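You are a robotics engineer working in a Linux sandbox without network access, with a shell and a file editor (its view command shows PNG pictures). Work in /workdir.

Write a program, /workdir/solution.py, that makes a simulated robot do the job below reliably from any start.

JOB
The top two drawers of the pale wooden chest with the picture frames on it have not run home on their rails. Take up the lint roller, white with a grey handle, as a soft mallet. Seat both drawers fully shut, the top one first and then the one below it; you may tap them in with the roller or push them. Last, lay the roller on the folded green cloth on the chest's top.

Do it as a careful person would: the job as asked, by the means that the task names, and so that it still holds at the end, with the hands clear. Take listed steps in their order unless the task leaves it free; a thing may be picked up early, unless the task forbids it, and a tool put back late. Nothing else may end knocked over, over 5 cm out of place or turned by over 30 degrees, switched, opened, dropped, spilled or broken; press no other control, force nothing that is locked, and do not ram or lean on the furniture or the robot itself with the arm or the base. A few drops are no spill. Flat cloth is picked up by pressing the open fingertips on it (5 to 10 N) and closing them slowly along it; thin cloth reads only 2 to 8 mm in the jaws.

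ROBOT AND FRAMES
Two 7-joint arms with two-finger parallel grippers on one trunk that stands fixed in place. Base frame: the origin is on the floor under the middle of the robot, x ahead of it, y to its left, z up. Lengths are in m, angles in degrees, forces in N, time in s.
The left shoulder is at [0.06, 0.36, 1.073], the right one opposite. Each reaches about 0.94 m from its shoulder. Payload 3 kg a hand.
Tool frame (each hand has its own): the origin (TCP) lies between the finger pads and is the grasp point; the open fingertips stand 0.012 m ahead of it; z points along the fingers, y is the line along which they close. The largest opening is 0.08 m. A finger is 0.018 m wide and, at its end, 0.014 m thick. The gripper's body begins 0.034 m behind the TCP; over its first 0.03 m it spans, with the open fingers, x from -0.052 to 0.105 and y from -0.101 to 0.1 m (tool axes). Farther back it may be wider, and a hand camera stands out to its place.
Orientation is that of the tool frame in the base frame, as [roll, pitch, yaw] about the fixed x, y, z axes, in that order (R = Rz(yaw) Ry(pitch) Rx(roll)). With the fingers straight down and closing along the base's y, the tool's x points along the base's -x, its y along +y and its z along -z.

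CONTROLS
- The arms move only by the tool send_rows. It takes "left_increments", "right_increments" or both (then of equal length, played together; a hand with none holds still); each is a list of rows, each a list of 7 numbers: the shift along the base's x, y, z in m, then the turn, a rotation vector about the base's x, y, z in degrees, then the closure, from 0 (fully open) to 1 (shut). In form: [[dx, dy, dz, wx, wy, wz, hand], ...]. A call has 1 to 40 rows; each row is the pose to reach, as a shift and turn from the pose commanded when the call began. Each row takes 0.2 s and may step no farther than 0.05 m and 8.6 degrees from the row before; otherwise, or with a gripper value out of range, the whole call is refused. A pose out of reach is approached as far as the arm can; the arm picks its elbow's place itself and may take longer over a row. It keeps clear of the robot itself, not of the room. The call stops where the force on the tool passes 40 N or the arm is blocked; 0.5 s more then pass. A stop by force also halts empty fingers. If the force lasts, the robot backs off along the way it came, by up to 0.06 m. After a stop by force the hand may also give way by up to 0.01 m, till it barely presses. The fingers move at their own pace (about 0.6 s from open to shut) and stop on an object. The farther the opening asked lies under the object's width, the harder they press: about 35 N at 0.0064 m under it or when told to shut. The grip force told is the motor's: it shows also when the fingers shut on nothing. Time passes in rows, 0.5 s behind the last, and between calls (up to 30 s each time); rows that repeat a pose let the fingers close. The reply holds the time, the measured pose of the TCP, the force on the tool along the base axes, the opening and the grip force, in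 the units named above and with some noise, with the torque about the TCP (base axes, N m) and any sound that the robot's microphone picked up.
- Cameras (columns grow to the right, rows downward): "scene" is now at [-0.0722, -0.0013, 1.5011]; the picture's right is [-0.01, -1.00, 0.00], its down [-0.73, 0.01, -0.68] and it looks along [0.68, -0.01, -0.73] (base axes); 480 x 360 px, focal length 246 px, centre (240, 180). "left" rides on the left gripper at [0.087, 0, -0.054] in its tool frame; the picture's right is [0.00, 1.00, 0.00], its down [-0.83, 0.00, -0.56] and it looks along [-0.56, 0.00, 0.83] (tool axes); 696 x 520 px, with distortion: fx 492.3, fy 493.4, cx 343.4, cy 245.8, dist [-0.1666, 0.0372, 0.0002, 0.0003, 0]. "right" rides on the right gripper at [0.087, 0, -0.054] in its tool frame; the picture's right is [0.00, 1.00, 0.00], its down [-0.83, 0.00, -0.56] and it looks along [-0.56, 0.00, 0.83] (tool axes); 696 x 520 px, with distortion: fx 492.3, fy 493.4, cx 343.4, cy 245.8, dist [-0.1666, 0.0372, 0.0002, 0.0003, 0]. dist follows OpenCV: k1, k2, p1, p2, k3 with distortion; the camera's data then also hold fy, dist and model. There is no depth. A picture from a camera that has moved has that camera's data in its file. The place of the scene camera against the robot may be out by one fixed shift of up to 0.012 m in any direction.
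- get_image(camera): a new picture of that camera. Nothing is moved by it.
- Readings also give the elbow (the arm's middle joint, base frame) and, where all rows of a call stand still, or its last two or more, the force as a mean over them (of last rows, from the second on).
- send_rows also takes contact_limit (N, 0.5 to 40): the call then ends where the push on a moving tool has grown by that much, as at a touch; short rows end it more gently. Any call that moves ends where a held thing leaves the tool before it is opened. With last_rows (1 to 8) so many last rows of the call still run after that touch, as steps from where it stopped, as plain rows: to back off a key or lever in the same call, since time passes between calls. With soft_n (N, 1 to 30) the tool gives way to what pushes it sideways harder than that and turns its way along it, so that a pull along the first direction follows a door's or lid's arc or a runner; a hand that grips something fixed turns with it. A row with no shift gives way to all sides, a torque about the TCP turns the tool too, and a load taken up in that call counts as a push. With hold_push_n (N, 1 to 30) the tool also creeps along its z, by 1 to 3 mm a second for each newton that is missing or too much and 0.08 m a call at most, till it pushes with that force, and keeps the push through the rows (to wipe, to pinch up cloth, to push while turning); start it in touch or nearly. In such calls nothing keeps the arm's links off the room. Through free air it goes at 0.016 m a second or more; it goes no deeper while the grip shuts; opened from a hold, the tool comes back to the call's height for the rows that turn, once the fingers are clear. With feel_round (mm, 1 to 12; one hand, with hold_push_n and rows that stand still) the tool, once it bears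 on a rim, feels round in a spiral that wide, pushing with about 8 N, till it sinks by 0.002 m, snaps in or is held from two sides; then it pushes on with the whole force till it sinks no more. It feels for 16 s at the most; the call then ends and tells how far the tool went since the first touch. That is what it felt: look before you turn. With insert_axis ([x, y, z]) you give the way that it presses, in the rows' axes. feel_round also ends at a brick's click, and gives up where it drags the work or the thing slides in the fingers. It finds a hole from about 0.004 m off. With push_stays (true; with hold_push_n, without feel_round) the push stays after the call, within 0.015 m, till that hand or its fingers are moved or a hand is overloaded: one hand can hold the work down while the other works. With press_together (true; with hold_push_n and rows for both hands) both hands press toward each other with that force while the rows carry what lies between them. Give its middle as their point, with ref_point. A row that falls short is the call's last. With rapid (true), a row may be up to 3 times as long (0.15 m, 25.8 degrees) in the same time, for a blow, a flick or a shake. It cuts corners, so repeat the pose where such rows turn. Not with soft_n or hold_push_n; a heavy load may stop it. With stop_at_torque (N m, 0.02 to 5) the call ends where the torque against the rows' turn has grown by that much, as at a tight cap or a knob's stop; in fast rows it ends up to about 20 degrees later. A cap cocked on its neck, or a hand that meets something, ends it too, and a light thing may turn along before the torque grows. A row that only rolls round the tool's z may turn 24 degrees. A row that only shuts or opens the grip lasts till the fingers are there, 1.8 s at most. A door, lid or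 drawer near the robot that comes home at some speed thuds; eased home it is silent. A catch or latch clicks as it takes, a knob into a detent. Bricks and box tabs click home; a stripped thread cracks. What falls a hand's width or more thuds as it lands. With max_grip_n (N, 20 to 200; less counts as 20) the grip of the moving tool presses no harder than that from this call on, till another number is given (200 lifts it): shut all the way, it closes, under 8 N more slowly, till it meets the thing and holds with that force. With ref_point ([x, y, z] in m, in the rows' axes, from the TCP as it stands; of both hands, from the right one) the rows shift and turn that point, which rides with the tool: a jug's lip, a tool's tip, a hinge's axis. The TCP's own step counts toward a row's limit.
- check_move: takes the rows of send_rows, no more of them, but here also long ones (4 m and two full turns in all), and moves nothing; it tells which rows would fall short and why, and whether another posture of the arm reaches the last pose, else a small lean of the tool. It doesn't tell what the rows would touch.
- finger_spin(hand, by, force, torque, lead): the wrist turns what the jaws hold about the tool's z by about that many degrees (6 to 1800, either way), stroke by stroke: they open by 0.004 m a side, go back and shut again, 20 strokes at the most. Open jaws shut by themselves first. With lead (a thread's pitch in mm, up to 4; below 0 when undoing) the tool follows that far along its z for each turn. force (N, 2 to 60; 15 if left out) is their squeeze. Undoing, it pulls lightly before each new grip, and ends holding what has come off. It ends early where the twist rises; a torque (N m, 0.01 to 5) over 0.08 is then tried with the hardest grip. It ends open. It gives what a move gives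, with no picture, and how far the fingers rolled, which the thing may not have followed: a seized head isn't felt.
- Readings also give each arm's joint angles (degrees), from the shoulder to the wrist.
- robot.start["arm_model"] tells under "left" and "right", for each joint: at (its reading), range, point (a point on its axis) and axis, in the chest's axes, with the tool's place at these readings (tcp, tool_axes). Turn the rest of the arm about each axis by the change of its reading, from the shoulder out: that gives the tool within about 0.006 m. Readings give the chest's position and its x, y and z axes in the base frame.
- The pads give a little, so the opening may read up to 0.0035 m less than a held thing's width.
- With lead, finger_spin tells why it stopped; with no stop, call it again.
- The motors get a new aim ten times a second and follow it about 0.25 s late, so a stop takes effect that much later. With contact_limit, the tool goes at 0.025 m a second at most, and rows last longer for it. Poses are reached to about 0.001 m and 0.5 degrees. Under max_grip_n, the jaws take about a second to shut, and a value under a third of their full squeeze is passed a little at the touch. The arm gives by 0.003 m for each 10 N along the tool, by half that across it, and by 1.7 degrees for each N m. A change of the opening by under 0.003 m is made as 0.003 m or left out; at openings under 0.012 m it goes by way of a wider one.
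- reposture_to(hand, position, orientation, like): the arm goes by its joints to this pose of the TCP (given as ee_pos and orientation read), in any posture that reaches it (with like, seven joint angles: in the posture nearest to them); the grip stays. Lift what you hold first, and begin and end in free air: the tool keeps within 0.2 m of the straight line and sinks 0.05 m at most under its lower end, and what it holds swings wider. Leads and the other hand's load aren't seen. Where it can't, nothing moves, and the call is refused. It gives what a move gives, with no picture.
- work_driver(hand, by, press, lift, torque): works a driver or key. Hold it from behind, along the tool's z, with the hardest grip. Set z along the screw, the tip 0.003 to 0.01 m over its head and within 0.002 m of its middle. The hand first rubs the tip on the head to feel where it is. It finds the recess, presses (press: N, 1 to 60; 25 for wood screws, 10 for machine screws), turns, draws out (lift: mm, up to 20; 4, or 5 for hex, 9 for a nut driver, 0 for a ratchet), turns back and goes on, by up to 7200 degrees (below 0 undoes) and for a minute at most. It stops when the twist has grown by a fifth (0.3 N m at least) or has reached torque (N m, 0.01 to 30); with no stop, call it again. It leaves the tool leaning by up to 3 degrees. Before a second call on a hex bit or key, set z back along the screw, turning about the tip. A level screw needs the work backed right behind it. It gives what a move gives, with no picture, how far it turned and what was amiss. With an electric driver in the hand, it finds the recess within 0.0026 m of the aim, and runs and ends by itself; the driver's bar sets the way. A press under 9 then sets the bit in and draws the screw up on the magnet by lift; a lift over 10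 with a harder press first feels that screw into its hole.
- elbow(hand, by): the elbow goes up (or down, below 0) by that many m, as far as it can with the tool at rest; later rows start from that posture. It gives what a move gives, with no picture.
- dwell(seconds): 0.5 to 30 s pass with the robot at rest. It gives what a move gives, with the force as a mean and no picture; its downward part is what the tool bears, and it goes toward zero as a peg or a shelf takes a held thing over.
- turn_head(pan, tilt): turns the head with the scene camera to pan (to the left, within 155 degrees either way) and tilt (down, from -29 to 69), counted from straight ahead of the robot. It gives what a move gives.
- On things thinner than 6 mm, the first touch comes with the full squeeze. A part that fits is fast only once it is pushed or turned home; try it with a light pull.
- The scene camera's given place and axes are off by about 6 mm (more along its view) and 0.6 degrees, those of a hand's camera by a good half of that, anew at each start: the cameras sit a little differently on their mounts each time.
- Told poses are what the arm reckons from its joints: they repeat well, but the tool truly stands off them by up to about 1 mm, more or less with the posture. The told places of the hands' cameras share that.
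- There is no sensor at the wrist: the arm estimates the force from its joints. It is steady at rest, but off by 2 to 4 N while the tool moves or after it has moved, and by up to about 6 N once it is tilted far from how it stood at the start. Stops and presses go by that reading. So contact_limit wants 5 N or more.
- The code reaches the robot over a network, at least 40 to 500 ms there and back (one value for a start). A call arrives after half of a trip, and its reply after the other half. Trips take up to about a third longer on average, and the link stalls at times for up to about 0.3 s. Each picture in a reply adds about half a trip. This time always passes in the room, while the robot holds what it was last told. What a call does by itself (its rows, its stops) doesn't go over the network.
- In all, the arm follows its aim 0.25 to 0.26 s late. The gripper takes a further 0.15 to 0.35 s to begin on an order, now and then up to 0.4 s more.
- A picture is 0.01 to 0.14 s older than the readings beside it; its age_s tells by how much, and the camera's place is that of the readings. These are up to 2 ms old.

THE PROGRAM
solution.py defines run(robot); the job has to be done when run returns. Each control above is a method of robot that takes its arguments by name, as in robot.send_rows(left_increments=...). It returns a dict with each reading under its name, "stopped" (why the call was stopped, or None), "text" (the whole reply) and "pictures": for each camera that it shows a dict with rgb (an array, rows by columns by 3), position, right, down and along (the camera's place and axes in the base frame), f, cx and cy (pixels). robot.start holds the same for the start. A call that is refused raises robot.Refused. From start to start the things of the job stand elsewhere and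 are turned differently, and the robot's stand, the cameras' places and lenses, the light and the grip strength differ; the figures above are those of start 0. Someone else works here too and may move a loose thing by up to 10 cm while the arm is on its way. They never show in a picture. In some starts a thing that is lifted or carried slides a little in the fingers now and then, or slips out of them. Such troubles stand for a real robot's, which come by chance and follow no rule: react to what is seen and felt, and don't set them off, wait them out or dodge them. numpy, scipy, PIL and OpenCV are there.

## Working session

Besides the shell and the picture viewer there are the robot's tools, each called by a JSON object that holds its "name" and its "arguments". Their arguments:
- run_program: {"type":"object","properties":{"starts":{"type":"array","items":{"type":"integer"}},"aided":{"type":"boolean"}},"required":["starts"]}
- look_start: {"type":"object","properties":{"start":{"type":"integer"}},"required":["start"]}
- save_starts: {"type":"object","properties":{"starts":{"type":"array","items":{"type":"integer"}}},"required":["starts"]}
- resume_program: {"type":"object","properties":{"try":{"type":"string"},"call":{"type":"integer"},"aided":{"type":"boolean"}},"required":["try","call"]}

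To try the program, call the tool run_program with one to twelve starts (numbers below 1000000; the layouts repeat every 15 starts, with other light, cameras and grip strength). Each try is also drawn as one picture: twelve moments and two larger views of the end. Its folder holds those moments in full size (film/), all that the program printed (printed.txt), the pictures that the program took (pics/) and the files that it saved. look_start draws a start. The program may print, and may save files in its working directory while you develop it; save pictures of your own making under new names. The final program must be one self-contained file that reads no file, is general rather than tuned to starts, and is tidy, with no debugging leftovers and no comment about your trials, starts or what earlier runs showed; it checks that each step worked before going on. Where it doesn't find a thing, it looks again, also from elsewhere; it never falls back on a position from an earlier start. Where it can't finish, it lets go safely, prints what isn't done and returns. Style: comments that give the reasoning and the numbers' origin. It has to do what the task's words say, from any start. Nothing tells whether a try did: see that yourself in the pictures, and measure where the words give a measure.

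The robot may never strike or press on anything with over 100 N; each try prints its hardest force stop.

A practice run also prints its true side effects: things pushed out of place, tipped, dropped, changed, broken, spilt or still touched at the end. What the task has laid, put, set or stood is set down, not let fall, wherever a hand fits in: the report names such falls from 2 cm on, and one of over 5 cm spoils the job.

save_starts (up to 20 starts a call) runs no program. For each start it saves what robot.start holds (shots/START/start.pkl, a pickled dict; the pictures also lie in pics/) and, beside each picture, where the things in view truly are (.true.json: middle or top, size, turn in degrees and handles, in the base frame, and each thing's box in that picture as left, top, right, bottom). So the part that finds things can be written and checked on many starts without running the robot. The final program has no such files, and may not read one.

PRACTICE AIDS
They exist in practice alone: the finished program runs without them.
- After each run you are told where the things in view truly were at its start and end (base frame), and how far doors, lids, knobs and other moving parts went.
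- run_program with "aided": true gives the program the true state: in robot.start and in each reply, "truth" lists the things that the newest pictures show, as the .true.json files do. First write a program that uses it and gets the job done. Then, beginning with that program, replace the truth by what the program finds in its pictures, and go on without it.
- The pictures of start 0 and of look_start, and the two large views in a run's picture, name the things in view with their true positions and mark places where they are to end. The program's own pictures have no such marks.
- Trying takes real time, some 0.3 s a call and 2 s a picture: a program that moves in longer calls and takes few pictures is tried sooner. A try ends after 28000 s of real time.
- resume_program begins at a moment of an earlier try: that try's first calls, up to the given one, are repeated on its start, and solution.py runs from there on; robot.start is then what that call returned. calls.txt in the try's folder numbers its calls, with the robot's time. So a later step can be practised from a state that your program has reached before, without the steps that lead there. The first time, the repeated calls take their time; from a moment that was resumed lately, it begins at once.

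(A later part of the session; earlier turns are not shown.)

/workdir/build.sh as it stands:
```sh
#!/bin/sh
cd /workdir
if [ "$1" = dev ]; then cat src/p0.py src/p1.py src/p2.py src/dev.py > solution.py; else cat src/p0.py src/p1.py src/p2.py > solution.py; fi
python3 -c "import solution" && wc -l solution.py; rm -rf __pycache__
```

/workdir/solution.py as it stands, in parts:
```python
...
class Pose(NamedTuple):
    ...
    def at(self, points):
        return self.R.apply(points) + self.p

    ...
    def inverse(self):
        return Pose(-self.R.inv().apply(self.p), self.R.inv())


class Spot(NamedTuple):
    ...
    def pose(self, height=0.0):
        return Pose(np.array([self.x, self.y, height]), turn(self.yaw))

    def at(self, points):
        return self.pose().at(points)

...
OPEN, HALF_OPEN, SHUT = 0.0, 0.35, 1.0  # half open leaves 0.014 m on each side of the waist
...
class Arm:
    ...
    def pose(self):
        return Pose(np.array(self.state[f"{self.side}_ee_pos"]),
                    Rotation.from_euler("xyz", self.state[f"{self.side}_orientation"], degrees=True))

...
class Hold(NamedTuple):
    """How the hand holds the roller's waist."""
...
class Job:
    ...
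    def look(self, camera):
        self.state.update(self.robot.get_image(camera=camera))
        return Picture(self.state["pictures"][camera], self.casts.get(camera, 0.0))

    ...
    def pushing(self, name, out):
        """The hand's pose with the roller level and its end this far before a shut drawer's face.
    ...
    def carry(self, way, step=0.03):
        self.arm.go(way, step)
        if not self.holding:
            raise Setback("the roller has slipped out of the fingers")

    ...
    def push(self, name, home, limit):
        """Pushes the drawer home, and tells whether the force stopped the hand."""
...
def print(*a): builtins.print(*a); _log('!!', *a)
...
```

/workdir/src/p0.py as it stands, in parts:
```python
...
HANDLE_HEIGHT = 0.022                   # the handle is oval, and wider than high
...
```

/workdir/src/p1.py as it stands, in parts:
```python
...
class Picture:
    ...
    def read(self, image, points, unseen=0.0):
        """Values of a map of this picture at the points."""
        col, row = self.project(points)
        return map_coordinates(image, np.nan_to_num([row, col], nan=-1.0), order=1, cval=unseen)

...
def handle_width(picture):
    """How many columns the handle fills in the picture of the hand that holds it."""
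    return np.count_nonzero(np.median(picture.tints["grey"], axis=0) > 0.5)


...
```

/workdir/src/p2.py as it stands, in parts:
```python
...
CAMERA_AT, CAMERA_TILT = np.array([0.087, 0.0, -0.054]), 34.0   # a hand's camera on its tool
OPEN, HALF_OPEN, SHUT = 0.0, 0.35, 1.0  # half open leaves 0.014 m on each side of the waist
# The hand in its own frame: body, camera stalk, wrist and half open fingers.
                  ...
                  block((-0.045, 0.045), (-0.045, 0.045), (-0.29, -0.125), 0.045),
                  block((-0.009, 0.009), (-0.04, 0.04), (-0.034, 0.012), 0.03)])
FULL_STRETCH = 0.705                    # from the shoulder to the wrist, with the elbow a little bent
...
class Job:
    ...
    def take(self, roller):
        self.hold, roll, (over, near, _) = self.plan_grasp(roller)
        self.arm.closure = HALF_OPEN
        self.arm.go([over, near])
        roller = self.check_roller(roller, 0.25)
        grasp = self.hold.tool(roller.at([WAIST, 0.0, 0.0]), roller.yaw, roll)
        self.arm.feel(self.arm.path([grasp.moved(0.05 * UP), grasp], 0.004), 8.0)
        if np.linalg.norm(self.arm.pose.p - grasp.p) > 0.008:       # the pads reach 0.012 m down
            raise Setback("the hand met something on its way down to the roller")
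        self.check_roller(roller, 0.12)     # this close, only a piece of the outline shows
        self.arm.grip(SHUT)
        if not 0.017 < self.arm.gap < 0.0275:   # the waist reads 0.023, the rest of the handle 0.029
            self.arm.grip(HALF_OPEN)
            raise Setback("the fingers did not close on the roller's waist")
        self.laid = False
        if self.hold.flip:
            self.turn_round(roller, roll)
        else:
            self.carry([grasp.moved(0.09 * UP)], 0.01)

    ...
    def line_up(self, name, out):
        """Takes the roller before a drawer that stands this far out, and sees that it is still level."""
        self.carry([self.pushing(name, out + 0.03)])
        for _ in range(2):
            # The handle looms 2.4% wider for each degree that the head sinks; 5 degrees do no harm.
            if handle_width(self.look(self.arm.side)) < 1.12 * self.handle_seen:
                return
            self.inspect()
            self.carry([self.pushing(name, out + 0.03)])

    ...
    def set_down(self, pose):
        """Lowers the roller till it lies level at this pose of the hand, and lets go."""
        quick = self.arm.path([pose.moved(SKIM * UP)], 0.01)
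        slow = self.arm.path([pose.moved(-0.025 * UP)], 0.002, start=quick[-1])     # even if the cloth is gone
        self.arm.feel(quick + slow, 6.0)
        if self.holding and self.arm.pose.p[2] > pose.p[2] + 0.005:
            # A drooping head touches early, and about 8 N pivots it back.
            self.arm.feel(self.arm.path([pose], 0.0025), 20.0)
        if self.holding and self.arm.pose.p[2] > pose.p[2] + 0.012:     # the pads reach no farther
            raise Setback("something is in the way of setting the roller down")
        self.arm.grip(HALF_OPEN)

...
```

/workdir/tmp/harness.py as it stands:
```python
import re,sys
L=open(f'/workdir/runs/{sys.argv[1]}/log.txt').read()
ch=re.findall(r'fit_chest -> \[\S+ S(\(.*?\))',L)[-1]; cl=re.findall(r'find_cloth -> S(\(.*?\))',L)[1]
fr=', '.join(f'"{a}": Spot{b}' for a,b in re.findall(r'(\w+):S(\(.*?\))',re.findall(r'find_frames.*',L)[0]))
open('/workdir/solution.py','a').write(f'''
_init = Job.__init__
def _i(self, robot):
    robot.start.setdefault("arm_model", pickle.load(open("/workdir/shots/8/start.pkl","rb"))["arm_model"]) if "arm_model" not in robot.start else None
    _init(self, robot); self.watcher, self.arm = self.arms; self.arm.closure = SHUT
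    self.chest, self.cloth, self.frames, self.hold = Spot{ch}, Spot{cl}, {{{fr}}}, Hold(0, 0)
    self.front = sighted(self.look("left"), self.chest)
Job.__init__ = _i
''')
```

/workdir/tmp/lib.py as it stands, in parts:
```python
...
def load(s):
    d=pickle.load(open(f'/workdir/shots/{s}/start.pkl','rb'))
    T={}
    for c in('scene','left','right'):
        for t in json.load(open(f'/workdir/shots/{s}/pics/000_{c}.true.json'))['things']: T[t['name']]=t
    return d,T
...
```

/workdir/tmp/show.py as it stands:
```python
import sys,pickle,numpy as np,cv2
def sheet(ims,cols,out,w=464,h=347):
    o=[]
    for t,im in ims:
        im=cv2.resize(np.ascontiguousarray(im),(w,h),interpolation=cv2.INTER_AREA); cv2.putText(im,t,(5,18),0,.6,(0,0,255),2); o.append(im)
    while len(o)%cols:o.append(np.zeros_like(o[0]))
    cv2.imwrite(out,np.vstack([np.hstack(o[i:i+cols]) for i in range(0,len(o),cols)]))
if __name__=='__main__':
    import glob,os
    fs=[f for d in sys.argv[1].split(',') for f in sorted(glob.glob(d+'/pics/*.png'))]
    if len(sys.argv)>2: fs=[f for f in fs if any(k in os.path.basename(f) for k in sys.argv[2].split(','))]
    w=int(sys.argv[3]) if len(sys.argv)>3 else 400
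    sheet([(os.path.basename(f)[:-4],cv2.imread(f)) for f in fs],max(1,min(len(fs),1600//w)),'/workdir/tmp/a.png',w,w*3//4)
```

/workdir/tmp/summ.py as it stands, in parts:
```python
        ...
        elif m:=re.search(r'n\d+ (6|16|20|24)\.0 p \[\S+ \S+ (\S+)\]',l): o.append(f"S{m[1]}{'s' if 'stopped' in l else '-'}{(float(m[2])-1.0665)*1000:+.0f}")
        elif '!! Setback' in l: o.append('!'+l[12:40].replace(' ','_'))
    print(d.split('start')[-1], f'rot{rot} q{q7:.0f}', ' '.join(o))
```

```bash
cd /workdir; cut -c1-170 runs/017_start113/log.txt | head -22; sed -n 44,60p runs/016_start113/log.txt | cut -c1-150
```

```text
     pic 0 left
> push top
     r t87.1 n35 30.0 p [0.5829, 0.1229, 0.9852] e [-26, 27, 0] F [-2.9, 4.2, -0.4] gap 0.0233 q7 82.3 rot 1 elb [0.24, -0.19, 1.29] stopped in row 24 (right hand): the f
     r t88.3 n2  p [0.5425, 0.1607, 0.9842] e [-1, -2, -1] F [-0.2, 1.3, 1.5] gap 0.0233 q7 88.9 rot 1 elb [0.22, -0.18, 1.29] 
> withdraw
     r t90.7 n9  p [0.4642, 0.1288, 1.1499] e [0, 0, 0] F [0.2, -0.3, 1.4] gap 0.0233 q7 92.1 rot 0 elb [0.16, -0.24, 1.36] 
> inspect
     r t94.9 n18  p [0.4644, 0.1299, 1.1501] e [0, 1, 0] F [-0.1, 0.4, 0.4] gap 0.0233 q7 7.3 rot 0 elb [0.16, -0.25, 1.36] 
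     r t96.8 n6  p [0.4641, 0.1281, 0.9847] e [0, -1, 0] F [0.1, 0.7, 0.8] gap 0.0233 q7 6.8 rot 0 elb [0.18, -0.22, 1.34] 
     pic 1 right
   handle_width -> 336 0.1s
     pic 2 left
   fit_droop -> [8.2699, 0.4210] 0.4s
   drawer_out top -> 0.0000 0.0s
> line_up top
     r t100.8 n13  p [0.5637, 0.1419, 0.9857] e [-1, 1, 1] F [0.9, 0.1, 0.2] gap 0.0233 q7 87.8 rot 0 elb [0.21, -0.17, 1.29] 
     pic 3 right
   handle_width -> 340 0.1s
> push top
     r t106.7 n32 30.0 p [0.5851, 0.1215, 0.9848] e [-23, 25, 0] F [-0.3, -0.5, 1.5] gap 0.0233 q7 86.1 rot 0 elb [0.22, -0.17, 1.29] stopped in row 22 (right hand): the 
     r t107.8 n2  p [0.5441, 0.1628, 0.9858] e [1, 0, 1] F [1.0, -0.5, 1.0] gap 0.0229 q7 91.0 rot 0 elb [0.2, -0.16, 1.29] 
> inspect
     pic 9 right
   handle_width -> 380 0.1s
> inspect
     r t133.4 n12  p [0.4652, 0.1282, 0.9851] e [1, -1, 0] F [-0.5, 0.9, 0.6] gap 0.0229 q7 10.5 rot 0 elb [0.2, -0.24, 1.34] 
     pic 10 right
   handle_width -> 404 0.0s
     pic 11 left
   fit_droop -> [16.4521, 0.4150] 0.3s
     r t137.4 n13  p [0.5632, 0.1426, 0.9848] e [0, 0, 0] F [-0.3, -0.4, 2.1] gap 0.0233 q7 96.9 rot 0 elb [0.21, -0.17, 1.29] 
     pic 12 right
   handle_width -> 553 0.0s
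> inspect
     r t140.8 n13  p [0.4643, 0.1287, 0.9851] e [0, 0, 0] F [-0.3, 0.1, 0.4] gap 0.0233 q7 11.0 rot 1 elb [0.2, -0.23, 1.34] 
     pic 13 right
   handle_width -> 554 0.0s
     pic 14 left
   fit_droop -> [21.7564, 0.4296] 0.3s
```

```bash
cd /workdir; ./build.sh dev; python3 tmp/harness.py 012_start113; cat >> solution.py <<'EOF'
_work = Job.work
def _w(self):
    self.hold = Hold(0, -27); self.carry([self.pushing("top", 0.09)]); self.push("top", 0.05, 30.0); self.carry([self.pushing("top", 0.09)])
    self.hold = Hold(0, -4); self.carry([self.pushing("top", 0.08)]); self.push("top", -0.005, 30.0); self.carry([self.pushing("top", 0.06)]); _work(self)
Job.work = _w
EOF
```

```text
1098 solution.py
```

{"name": "resume_program", "arguments": {"try": "012_start113", "call": 53}}

```text
start 113: the program ran to its end; ended at 170 s after 56 calls; force stops 0; side effects: lint roller on the floor; lint roller was dropped, not set down; picture: runs/018_start113/film.png
truly, at the start (base frame, m): lint roller middle [0.66, -0.112, 1.046], turned -143.0 degrees; top chest drawer middle [0.833, 0.018, 0.944], slid to 0.05 (shut 0.0, open 0.36); fourth chest drawer middle [0.829, 0.023, 0.784], slid to 0.05 (shut 0.0, open 0.36); folded cleaning cloth middle [0.8, -0.255, 1.03], turned 123.0 degrees; colouring pencil middle [0.759, 0.028, 0.931], turned -135.0 degrees; colouring pencil middle [0.803, 0.082, 0.931], turned -136.0 degrees; colouring pencil middle [0.746, 0.009, 0.931], turned -136.0 degrees; colouring pencil middle [0.78, 0.04, 0.931], turned -135.0 degrees
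truly, at the end (base frame, m): lint roller middle [0.619, 0.189, 0.026], turned -136.0 degrees; top chest drawer middle [0.833, 0.018, 0.944], slid to 0.0497 (shut 0.0, open 0.36); fourth chest drawer middle [0.829, 0.022, 0.784], slid to 0.0492 (shut 0.0, open 0.36); folded cleaning cloth middle [0.802, -0.259, 1.03], turned 122.0 degrees; photo frame middle [0.919, -0.068, 1.109], turned -93.0 degrees
truly, parts that move: top chest drawer slides from 0 (shut) to 360 (open) mm: 50 at the start, 49.7 to 50 on the way, 49.7 at the end; fourth chest drawer slides from 0 (shut) to 360 (open) mm: 50 at the start, 49.2 to 50 on the way, 49.2 at the end; window handle turns from 0 (shut) to 90 (open) degrees: 0 at the start, 0 to 0 on the way, 0 at the end
Setback: something is in the way of setting the roller down.
Setback: something is in the way of setting the roller down.
Setback: stopped in row 6 (right hand): the held thing left the tool; the commanded pose is now the measured one.
Stopped, because the roller and the cloth were not both found on the chest. Not done: shutting the top drawer, shutting the second drawer, laying the roller on the cloth.
```

```bash
cd /workdir; cut -c1-190 runs/018_start113/log.txt | head -42; python3 tmp/summ.py 018
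```

```text
     pic 0 left
     r t80.8 n4  p [0.5226, 0.1838, 0.9852] e [0, 0, 0] F [-0.2, 1.2, -0.9] gap 0.0241 q7 75.3 rot 0 elb [0.25, -0.2, 1.28] 
> push top
     r t88.8 n33 30.0 p [0.5711, 0.1348, 0.9873] e [-2, 3, 2] F [-4.0, 6.8, 6.7] gap 0.0241 q7 70.4 rot 0 elb [0.27, -0.21, 1.27] 
     r t90.0 n3  p [0.5226, 0.183, 0.9841] e [0, -1, -1] F [2.5, 0.6, 1.8] gap 0.0241 q7 75.4 rot 0 elb [0.26, -0.2, 1.28] 
     r t91.4 n4  p [0.5289, 0.1779, 0.9859] e [0, 1, 1] F [1.0, -0.2, 0.5] gap 0.0241 q7 87.4 rot 0 elb [0.22, -0.18, 1.29] 
> push top
     r t97.4 n35 30.0 p [0.5857, 0.1226, 0.9994] e [-26, 30, 14] F [0.2, -0.2, 3.2] gap 0.0233 q7 80.4 rot 0 elb [0.24, -0.2, 1.29] stopped in row 16 (right hand): the force on the tool chan
     r t98.6 n3  p [0.5431, 0.1623, 0.9843] e [0, 0, -1] F [-0.5, 3.4, 1.5] gap 0.0233 q7 85.3 rot 0 elb [0.23, -0.18, 1.29] 
> withdraw
     r t101.0 n9  p [0.4634, 0.1288, 1.1506] e [-1, 0, 1] F [1.0, 1.6, -0.7] gap 0.0233 q7 89.0 rot 0 elb [0.16, -0.24, 1.36] 
> inspect
     r t105.0 n17  p [0.4651, 0.1298, 1.1499] e [1, 1, 0] F [0.5, 1.3, -0.4] gap 0.0233 q7 7.7 rot 0 elb [0.17, -0.25, 1.36] 
     r t106.8 n6  p [0.4637, 0.1291, 0.9847] e [0, 0, 0] F [-2.6, 0.4, 2.0] gap 0.0229 q7 8.1 rot 0 elb [0.18, -0.23, 1.34] 
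     pic 1 right
   handle_width -> 122 0.1s
     pic 2 left
   fit_droop -> [58.8862, 0.4471] 0.4s
> park
> withdraw
     r t109.7 n7  p [0.4642, 0.1282, 1.1499] e [0, -1, 0] F [-1.7, -0.7, -1.0] gap 0.0229 q7 6.9 rot 1 elb [0.16, -0.25, 1.36] 
   first_in_reach -> [P([0.541, 0.008, 1.162],-120), P([0.721, -0.073, 1.162],-120), P([0.721, -0.073, 1.122],-120), P([0.71, -0.091, 1.1],-120)] 0.0s
     r t113.2 n12  p [0.7206, -0.0736, 1.1622] e [0, 0, 0] F [1.0, 0.5, 0.7] gap 0.0229 q7 -44.3 rot 1 elb [0.23, -0.29, 1.34] 
     r t118.7 n14 20.0 p [0.6985, -0.1116, 1.0616] e [0, 1, 1] F [-0.3, 2.7, 3.5] gap 0.0218 q7 -52.6 rot 1 elb [0.22, -0.3, 1.35] 
> set_down
     r t120.2 n21 6.0 p [0.6983, -0.1119, 1.0616] e [0, 0, 41] F [1.1, 1.9, 3.9] gap 0.0218 q7 -52.6 rot 0 elb [0.22, -0.3, 1.35] stopped in row 5 (right hand): the force on the tool changed
     r t122.4 n7 20.0 p [0.6986, -0.1117, 1.0613] e [0, 1, 16] F [-1.0, -1.9, 3.2] gap 0.0218 q7 -52.3 rot 0 elb [0.22, -0.3, 1.35] stopped in row 7 (right hand): the force on the tool chang
!! Setback: something is in the way of setting the roller down.
> withdraw
     r t125.0 n10  p [0.5412, 0.0081, 1.1483] e [0, 0, -2] F [0.8, 0.2, -0.8] gap 0.0218 q7 -30.3 rot 0 elb [0.12, -0.32, 1.39] 
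> inspect
     r t126.9 n6  p [0.4635, 0.1293, 1.1511] e [-1, 0, 1] F [0.8, -0.5, -0.2] gap 0.0218 q7 7.8 rot 0 elb [0.17, -0.25, 1.36] 
     r t128.7 n6  p [0.4639, 0.129, 0.9845] e [0, 0, 0] F [-0.3, 0.4, -0.2] gap 0.0218 q7 9.7 rot 0 elb [0.19, -0.23, 1.34] 
     pic 3 right
   handle_width -> 155 0.1s
     pic 4 left
   fit_droop -> [57.4595, 0.4626] 0.4s
> park
> withdraw
     r t131.6 n7  p [0.464, 0.1291, 1.1501] e [0, 0, 0] F [1.7, 0.7, -0.4] gap 0.0218 q7 8.4 rot 0 elb [0.17, -0.25, 1.36] 
   first_in_reach -> [P([0.541, 0.008, 1.16],-140), P([0.753, -0.108, 1.16],-140), P([0.753, -0.108, 1.12],-140), P([0.738, -0.121, 1.099],-140)] 0.0s
     r t135.5 n14  p [0.7532, -0.1077, 1.1602] e [0, 1, 0] F [0.2, 0.7, 1.0] gap 0.0215 q7 -25.7 rot 0 elb [0.24, -0.3, 1.33] 
113 rot1 q89 P30-/24 P30s16/23 D59/0.45 S20--5 S6s-5 S20s-5 !something_is_in_the_way_of_s D57/0.46 S20--4 S6s-5 S20s-6 !something_is_in_the_way_of_s !stopped_in_row_6_(right_hand r0.23 r0.13 r0.30 r0.26 r0.25
```

```bash
cd /workdir; ls runs/018_start113/film; sed -n 50,75p runs/018_start113/calls.txt | tr '\n' ';'; ./build.sh; cat >> solution.py <<'EOF'

def run(robot):
    import pickle
    job = Job(robot); arm = job.arms[1]; arm.closure = SHUT
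    P = [(c, job.look(c).data, {}) for c in ('right', 'scene', 'left')]
    for t in job.state.get('truth', []):
        if t['name'] == 'lint roller':
            g = np.array(t['handles'][0]) - t['centre']
            print(t, job.state['right_ee_pos'], 'pitch', round(np.degrees(np.arctan2(g[2], np.hypot(*g[:2]))), 1), 'in hand', np.round(arm.pose.inverse().at(np.array(t['centre'])) * 1000), arm.gap)
    pickle.dump(P, open('pics.pkl', 'wb'))
EOF
```

```text
00_75s.png
01_81s.png
02_97s.png
03_105s.png
04_120s.png
05_127s.png
06_145s.png
07_154s.png
08_161s.png
09_165s.png
10_170s.png
11_170s.png
50 73.1 s send_rows;51 75.1 s send_rows;52 75.2 s get_image;53 78.6 s send_rows;54 78.7 s get_image;55 80.8 s send_rows;56 88.8 s send_rows;57 90.0 s send_rows;58 91.4 s send_rows;59 97.4 s send_rows;60 98.6 s send_rows;61 101.0 s send_rows;62 105.0 s send_rows;63 106.8 s send_rows;64 107.0 s get_image;65 107.2 s get_image;66 109.7 s send_rows;67 110.2 s check_move;68 113.2 s send_rows;69 118.7 s send_rows;70 120.2 s send_rows;71 122.4 s send_rows;72 125.0 s send_rows;73 126.9 s send_rows;74 128.7 s send_rows;75 128.8 s get_image;1053 solution.py
```

{"name": "resume_program", "arguments": {"try": "018_start113", "call": 71, "aided": true}}

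```text
start 113: the program ran to its end; ended at 123 s after 3 calls; force stops 0; side effects: lint roller is still touched; picture: runs/019_start113/film.png
truly, at the start (base frame, m): lint roller middle [0.66, -0.112, 1.046], turned -143.0 degrees; top chest drawer middle [0.833, 0.018, 0.944], slid to 0.05 (shut 0.0, open 0.36); fourth chest drawer middle [0.829, 0.023, 0.784], slid to 0.05 (shut 0.0, open 0.36); folded cleaning cloth middle [0.8, -0.255, 1.03], turned 123.0 degrees; colouring pencil middle [0.759, 0.028, 0.931], turned -135.0 degrees; colouring pencil middle [0.803, 0.082, 0.931], turned -136.0 degrees; colouring pencil middle [0.746, 0.009, 0.931], turned -136.0 degrees; colouring pencil middle [0.78, 0.04, 0.931], turned -135.0 degrees
truly, at the end (base frame, m): lint roller middle [0.705, -0.099, 1.046], turned 60.0 degrees; top chest drawer middle [0.834, 0.017, 0.944], slid to 0.0483 (shut 0.0, open 0.36); fourth chest drawer middle [0.83, 0.021, 0.784], slid to 0.0477 (shut 0.0, open 0.36); folded cleaning cloth middle [0.802, -0.259, 1.03], turned 122.0 degrees; colouring pencil middle [0.747, 0.008, 0.931], turned -136.0 degrees; colouring pencil middle [0.76, 0.027, 0.931], turned -135.0 degrees; photo frame middle [0.919, -0.068, 1.109], turned -93.0 degrees; colouring pencil middle [0.781, 0.039, 0.931], turned -135.0 degrees; colouring pencil middle [0.8, 0.049, 0.931], turned -134.0 degrees; colouring pencil middle [0.804, 0.08, 0.931], turned -136.0 degrees; colouring pencil middle [0.825, 0.093, 0.931], turned -134.0 degrees; pinned note middle [0.641, -0.229, 0.815], its own corners [[0.542, -0.164, 0.698], [0.72, -0.325, 0.701], [0.725, -0.309, 0.939], [0.555, -0.139, 0.931]], 10% lying open; colouring pencil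 middle [0.851, 0.099, 0.931], turned -134.0 degrees; colouring pencil middle [0.873, 0.11, 0.931], turned -134.0 degrees; pinned note middle [0.767, -0.359, 0.867], its own corners [[0.713, -0.342, 0.86], [0.788, -0.396, 0.823], [0.81, -0.394, 0.891], [0.741, -0.325, 0.912]], 39% lying open; colouring pencil middle [0.875, 0.136, 0.931], turned -134.0 degrees
truly, parts that move: top chest drawer slides from 0 (shut) to 360 (open) mm: 50 at the start, 48.3 to 50 on the way, 48.3 at the end; fourth chest drawer slides from 0 (shut) to 360 (open) mm: 50 at the start, 47.7 to 50 on the way, 47.7 at the end
{'name': 'lint roller', 'centre': [0.705, -0.099, 1.046], 'size': [0.217, 0.051, 0.051], 'yaw': 60.0, 'tilt': 7, 'foot_top_z': [1.016, 1.076], 'handles': [[0.677, -0.148, 1.045]]} [0.6971, -0.1114, 1.0611] pitch -1.0 in hand [-9. -1. 19.] 0.0218
```

```bash
cd /workdir/tmp; python3 - <<'EOF'
import pickle,cv2
from show import sheet
A=pickle.load(open('../runs/019_start113/pics.pkl','rb')); B=pickle.load(open('../runs/018_start113/pics.pkl','rb'))
f=lambda p:p[1]['rgb'][...,::-1]
s=f(A[1]); print(s.shape)
sheet([('59 own',f(B[1])),('59 watcher',f(B[2])[:260,:348]),('blocked own',f(A[0])),('blocked watcher',f(A[2])[180:480,:400]),('blocked scene',s[90:210,190:350])],3,'a.png',530,397)
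EOF
```

```text
(360, 480, 3)
```

View /workdir/tmp/a.png

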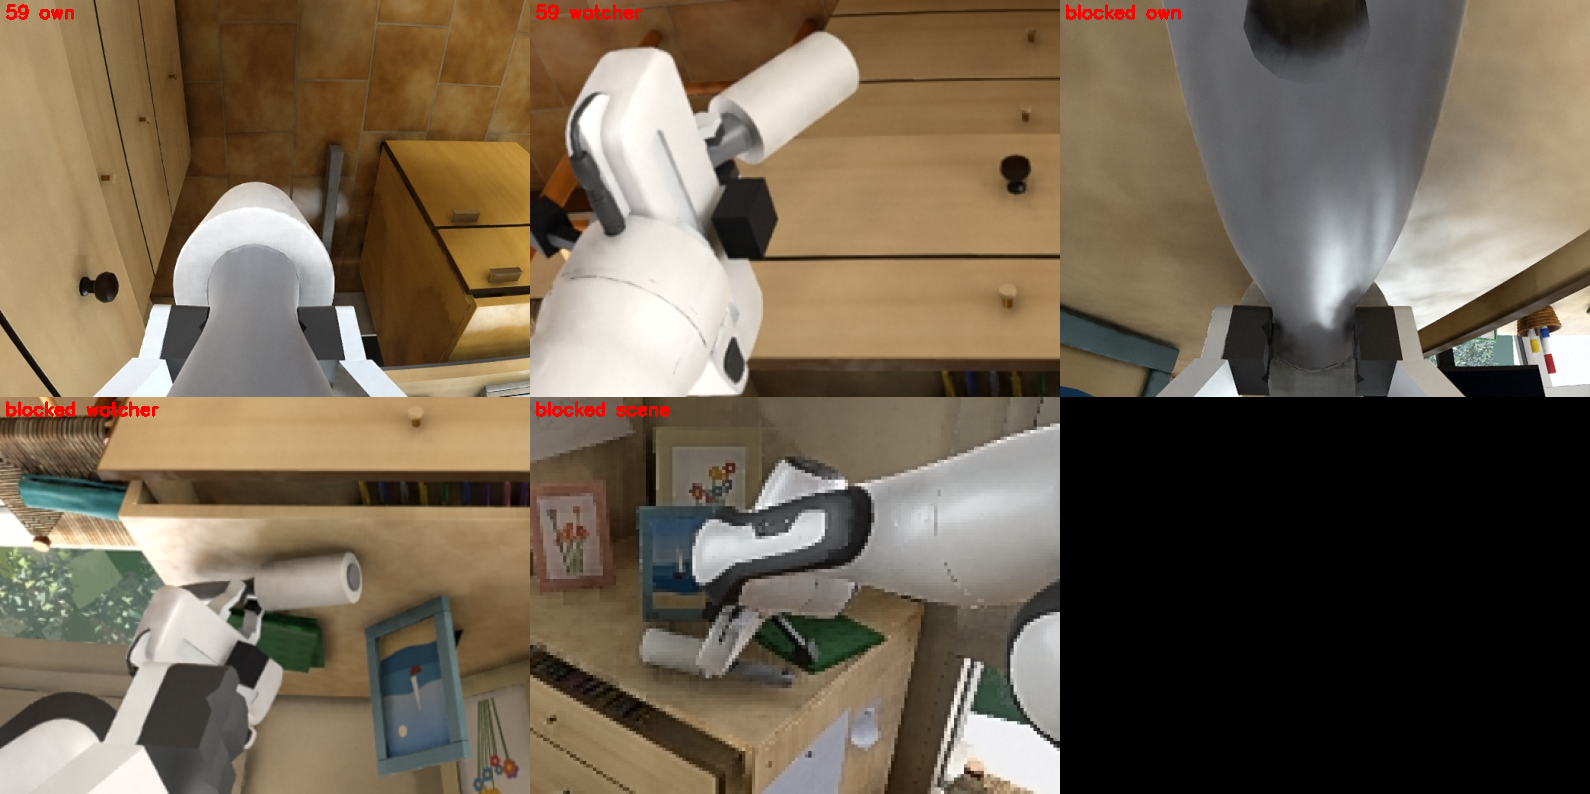

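```bash
cd /workdir; python3 - <<'EOF'
s=open('src/p2.py').read()
def rep(a,b):
    global s
    assert s.count(a)==1,(s.count(a),a)
    s=s.replace(a,b)
rep('''        if self.holding and self.arm.pose.p[2] > pose.p[2] + 0.012:     # the pads reach no farther
''','''        # The roller may have slid down till the fingertips only just pinch its handle.
        if self.holding and self.arm.pose.p[2] > pose.p[2] + FINGERTIP + HANDLE_HEIGHT / 2:
''')
rep('''            if handle_width(self.look(self.arm.side)) < 1.12 * self.handle_seen:
''','''            if abs(handle_width(self.look(self.arm.side)) - self.handle_seen) < 0.12 * self.handle_seen:
''')
rep('''OPEN, HALF_OPEN, SHUT =''','''FINGERTIP = 0.012                       # the fingers reach this far past the TCP
OPEN, HALF_OPEN, SHUT =''')
rep("(-0.034, 0.012), 0.03)","(-0.034, FINGERTIP), 0.03)")
rep('''grasp.p) > 0.008:       # the pads reach 0.012 m down''','''grasp.p) > FINGERTIP - 0.004:''')
open('src/p2.py','w').write(s)
EOF
./build.sh dev; python3 tmp/harness.py 012_start113
```

```text
1100 solution.py
```

{"name": "resume_program", "arguments": {"try": "018_start113", "call": 63}}

```text
start 113: the program ran to its end; ended at 187 s after 42 calls; force stops 0; side effects: none; picture: runs/020_start113/film.png
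truly, at the start (base frame, m): lint roller middle [0.66, -0.112, 1.046], turned -143.0 degrees; top chest drawer middle [0.833, 0.018, 0.944], slid to 0.05 (shut 0.0, open 0.36); fourth chest drawer middle [0.829, 0.023, 0.784], slid to 0.05 (shut 0.0, open 0.36); folded cleaning cloth middle [0.8, -0.255, 1.03], turned 123.0 degrees; colouring pencil middle [0.759, 0.028, 0.931], turned -135.0 degrees; colouring pencil middle [0.803, 0.082, 0.931], turned -136.0 degrees; colouring pencil middle [0.746, 0.009, 0.931], turned -136.0 degrees; colouring pencil middle [0.78, 0.04, 0.931], turned -135.0 degrees
truly, at the end (base frame, m): lint roller middle [0.737, -0.127, 1.046], turned 40.0 degrees; top chest drawer middle [0.868, -0.017, 0.944], slid to -0.0 (shut 0.0, open 0.36); fourth chest drawer middle [0.829, 0.023, 0.784], slid to 0.05 (shut 0.0, open 0.36); folded cleaning cloth middle [0.802, -0.259, 1.03], turned 122.0 degrees; photo frame middle [0.919, -0.068, 1.109], turned -93.0 degrees; pinned note middle [0.641, -0.229, 0.815], its own corners [[0.542, -0.164, 0.698], [0.72, -0.325, 0.701], [0.725, -0.309, 0.939], [0.555, -0.139, 0.931]], 10% lying open; pinned note middle [0.767, -0.359, 0.867], its own corners [[0.713, -0.342, 0.86], [0.788, -0.396, 0.823], [0.81, -0.394, 0.891], [0.741, -0.325, 0.912]], 39% lying open
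truly, parts that move: top chest drawer slides from 0 (shut) to 360 (open) mm: 50 at the start, -0 to 50 on the way, -0 at the end; fourth chest drawer slides from 0 (shut) to 360 (open) mm: 50 at the start, 50 to 50 on the way, 50 at the end
Stopped, because the top drawer does not go home. Not done: shutting the top drawer, shutting the second drawer, laying the roller on the cloth.
```

```bash
cd /workdir; python3 tmp/summ.py 020; grep -n "handle_width" runs/020_start113/log.txt | awk '{print $4}' | tr '\n' ' '
```

```text
113 rot1 q98 D9/0.43 t20 P30s22/23 D16/0.42 t19 t19 P32s12/23 D15/0.42 t19 t19 P34s12/23 D17/0.39 t19 t19 P36s15/23 D16/0.42 t19 S20--7 S6s-13 S20--19
346 378 425 420 436 429 435 431 444 
```

{"name": "resume_program", "arguments": {"try": "018_start113", "call": 71}}

```text
start 113: the program ran to its end; ended at 232 s after 58 calls; force stops 0; side effects: none; picture: runs/021_start113/film.png
truly, at the start (base frame, m): lint roller middle [0.66, -0.112, 1.046], turned -143.0 degrees; top chest drawer middle [0.833, 0.018, 0.944], slid to 0.05 (shut 0.0, open 0.36); fourth chest drawer middle [0.829, 0.023, 0.784], slid to 0.05 (shut 0.0, open 0.36); folded cleaning cloth middle [0.8, -0.255, 1.03], turned 123.0 degrees; colouring pencil middle [0.759, 0.028, 0.931], turned -135.0 degrees; colouring pencil middle [0.803, 0.082, 0.931], turned -136.0 degrees; colouring pencil middle [0.746, 0.009, 0.931], turned -136.0 degrees; colouring pencil middle [0.78, 0.04, 0.931], turned -135.0 degrees
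truly, at the end (base frame, m): lint roller middle [0.78, -0.263, 1.066], turned -15.0 degrees; top chest drawer middle [0.868, -0.017, 0.944], slid to -0.0 (shut 0.0, open 0.36); fourth chest drawer middle [0.864, -0.013, 0.784], slid to -0.0 (shut 0.0, open 0.36); folded cleaning cloth middle [0.802, -0.259, 1.03], turned 122.0 degrees; photo frame middle [0.919, -0.068, 1.109], turned -93.0 degrees
truly, parts that move: top chest drawer slides from 0 (shut) to 360 (open) mm: 50 at the start, -0 to 50 on the way, -0 at the end; fourth chest drawer slides from 0 (shut) to 360 (open) mm: 50 at the start, -0 to 50 on the way, -0 at the end; window handle turns from 0 (shut) to 90 (open) degrees: 0 at the start, 0 to 0 on the way, 0 at the end; third chest drawer slides from 0 (shut) to 360 (open) mm: 0 at the start, 0 to 0 on the way, 0 at the end
Setback: the roller had pivoted too far in the fingers.
Both drawers are shut and the roller lies on the cloth.
```

```bash
cd /workdir; python3 tmp/summ.py 021; grep -n "handle_width" runs/021_start113/log.txt | awk '{print $4}' | tr '\n' ' '
```

```text
113 rot1 q90 D46/0.44 S20--5 S6s-5 S20s-6 !the_roller_had_pivoted_too_f r0.75 G(0,0,0) r0.70 r0.35 D0/0.44 P30s24/23 D2/0.40 t1 P30s24/23 D1/0.44 s0 S6s-3 r0.75 t1 s0
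37 285 285 289 289 299 
```

```bash
cd /workdir; ./build.sh dev; python3 - <<'EOF'
s=open('/workdir/tmp/summ.py').read()
s=s.replace("        elif '!! Setback'","        elif m:=re.search(r'handle_width -> (\\d+)',l): o.append('w'+m[1])\n        elif '!! Setback'")
open('/workdir/tmp/summ.py','w').write(s)
EOF
```

```text
1100 solution.py
```

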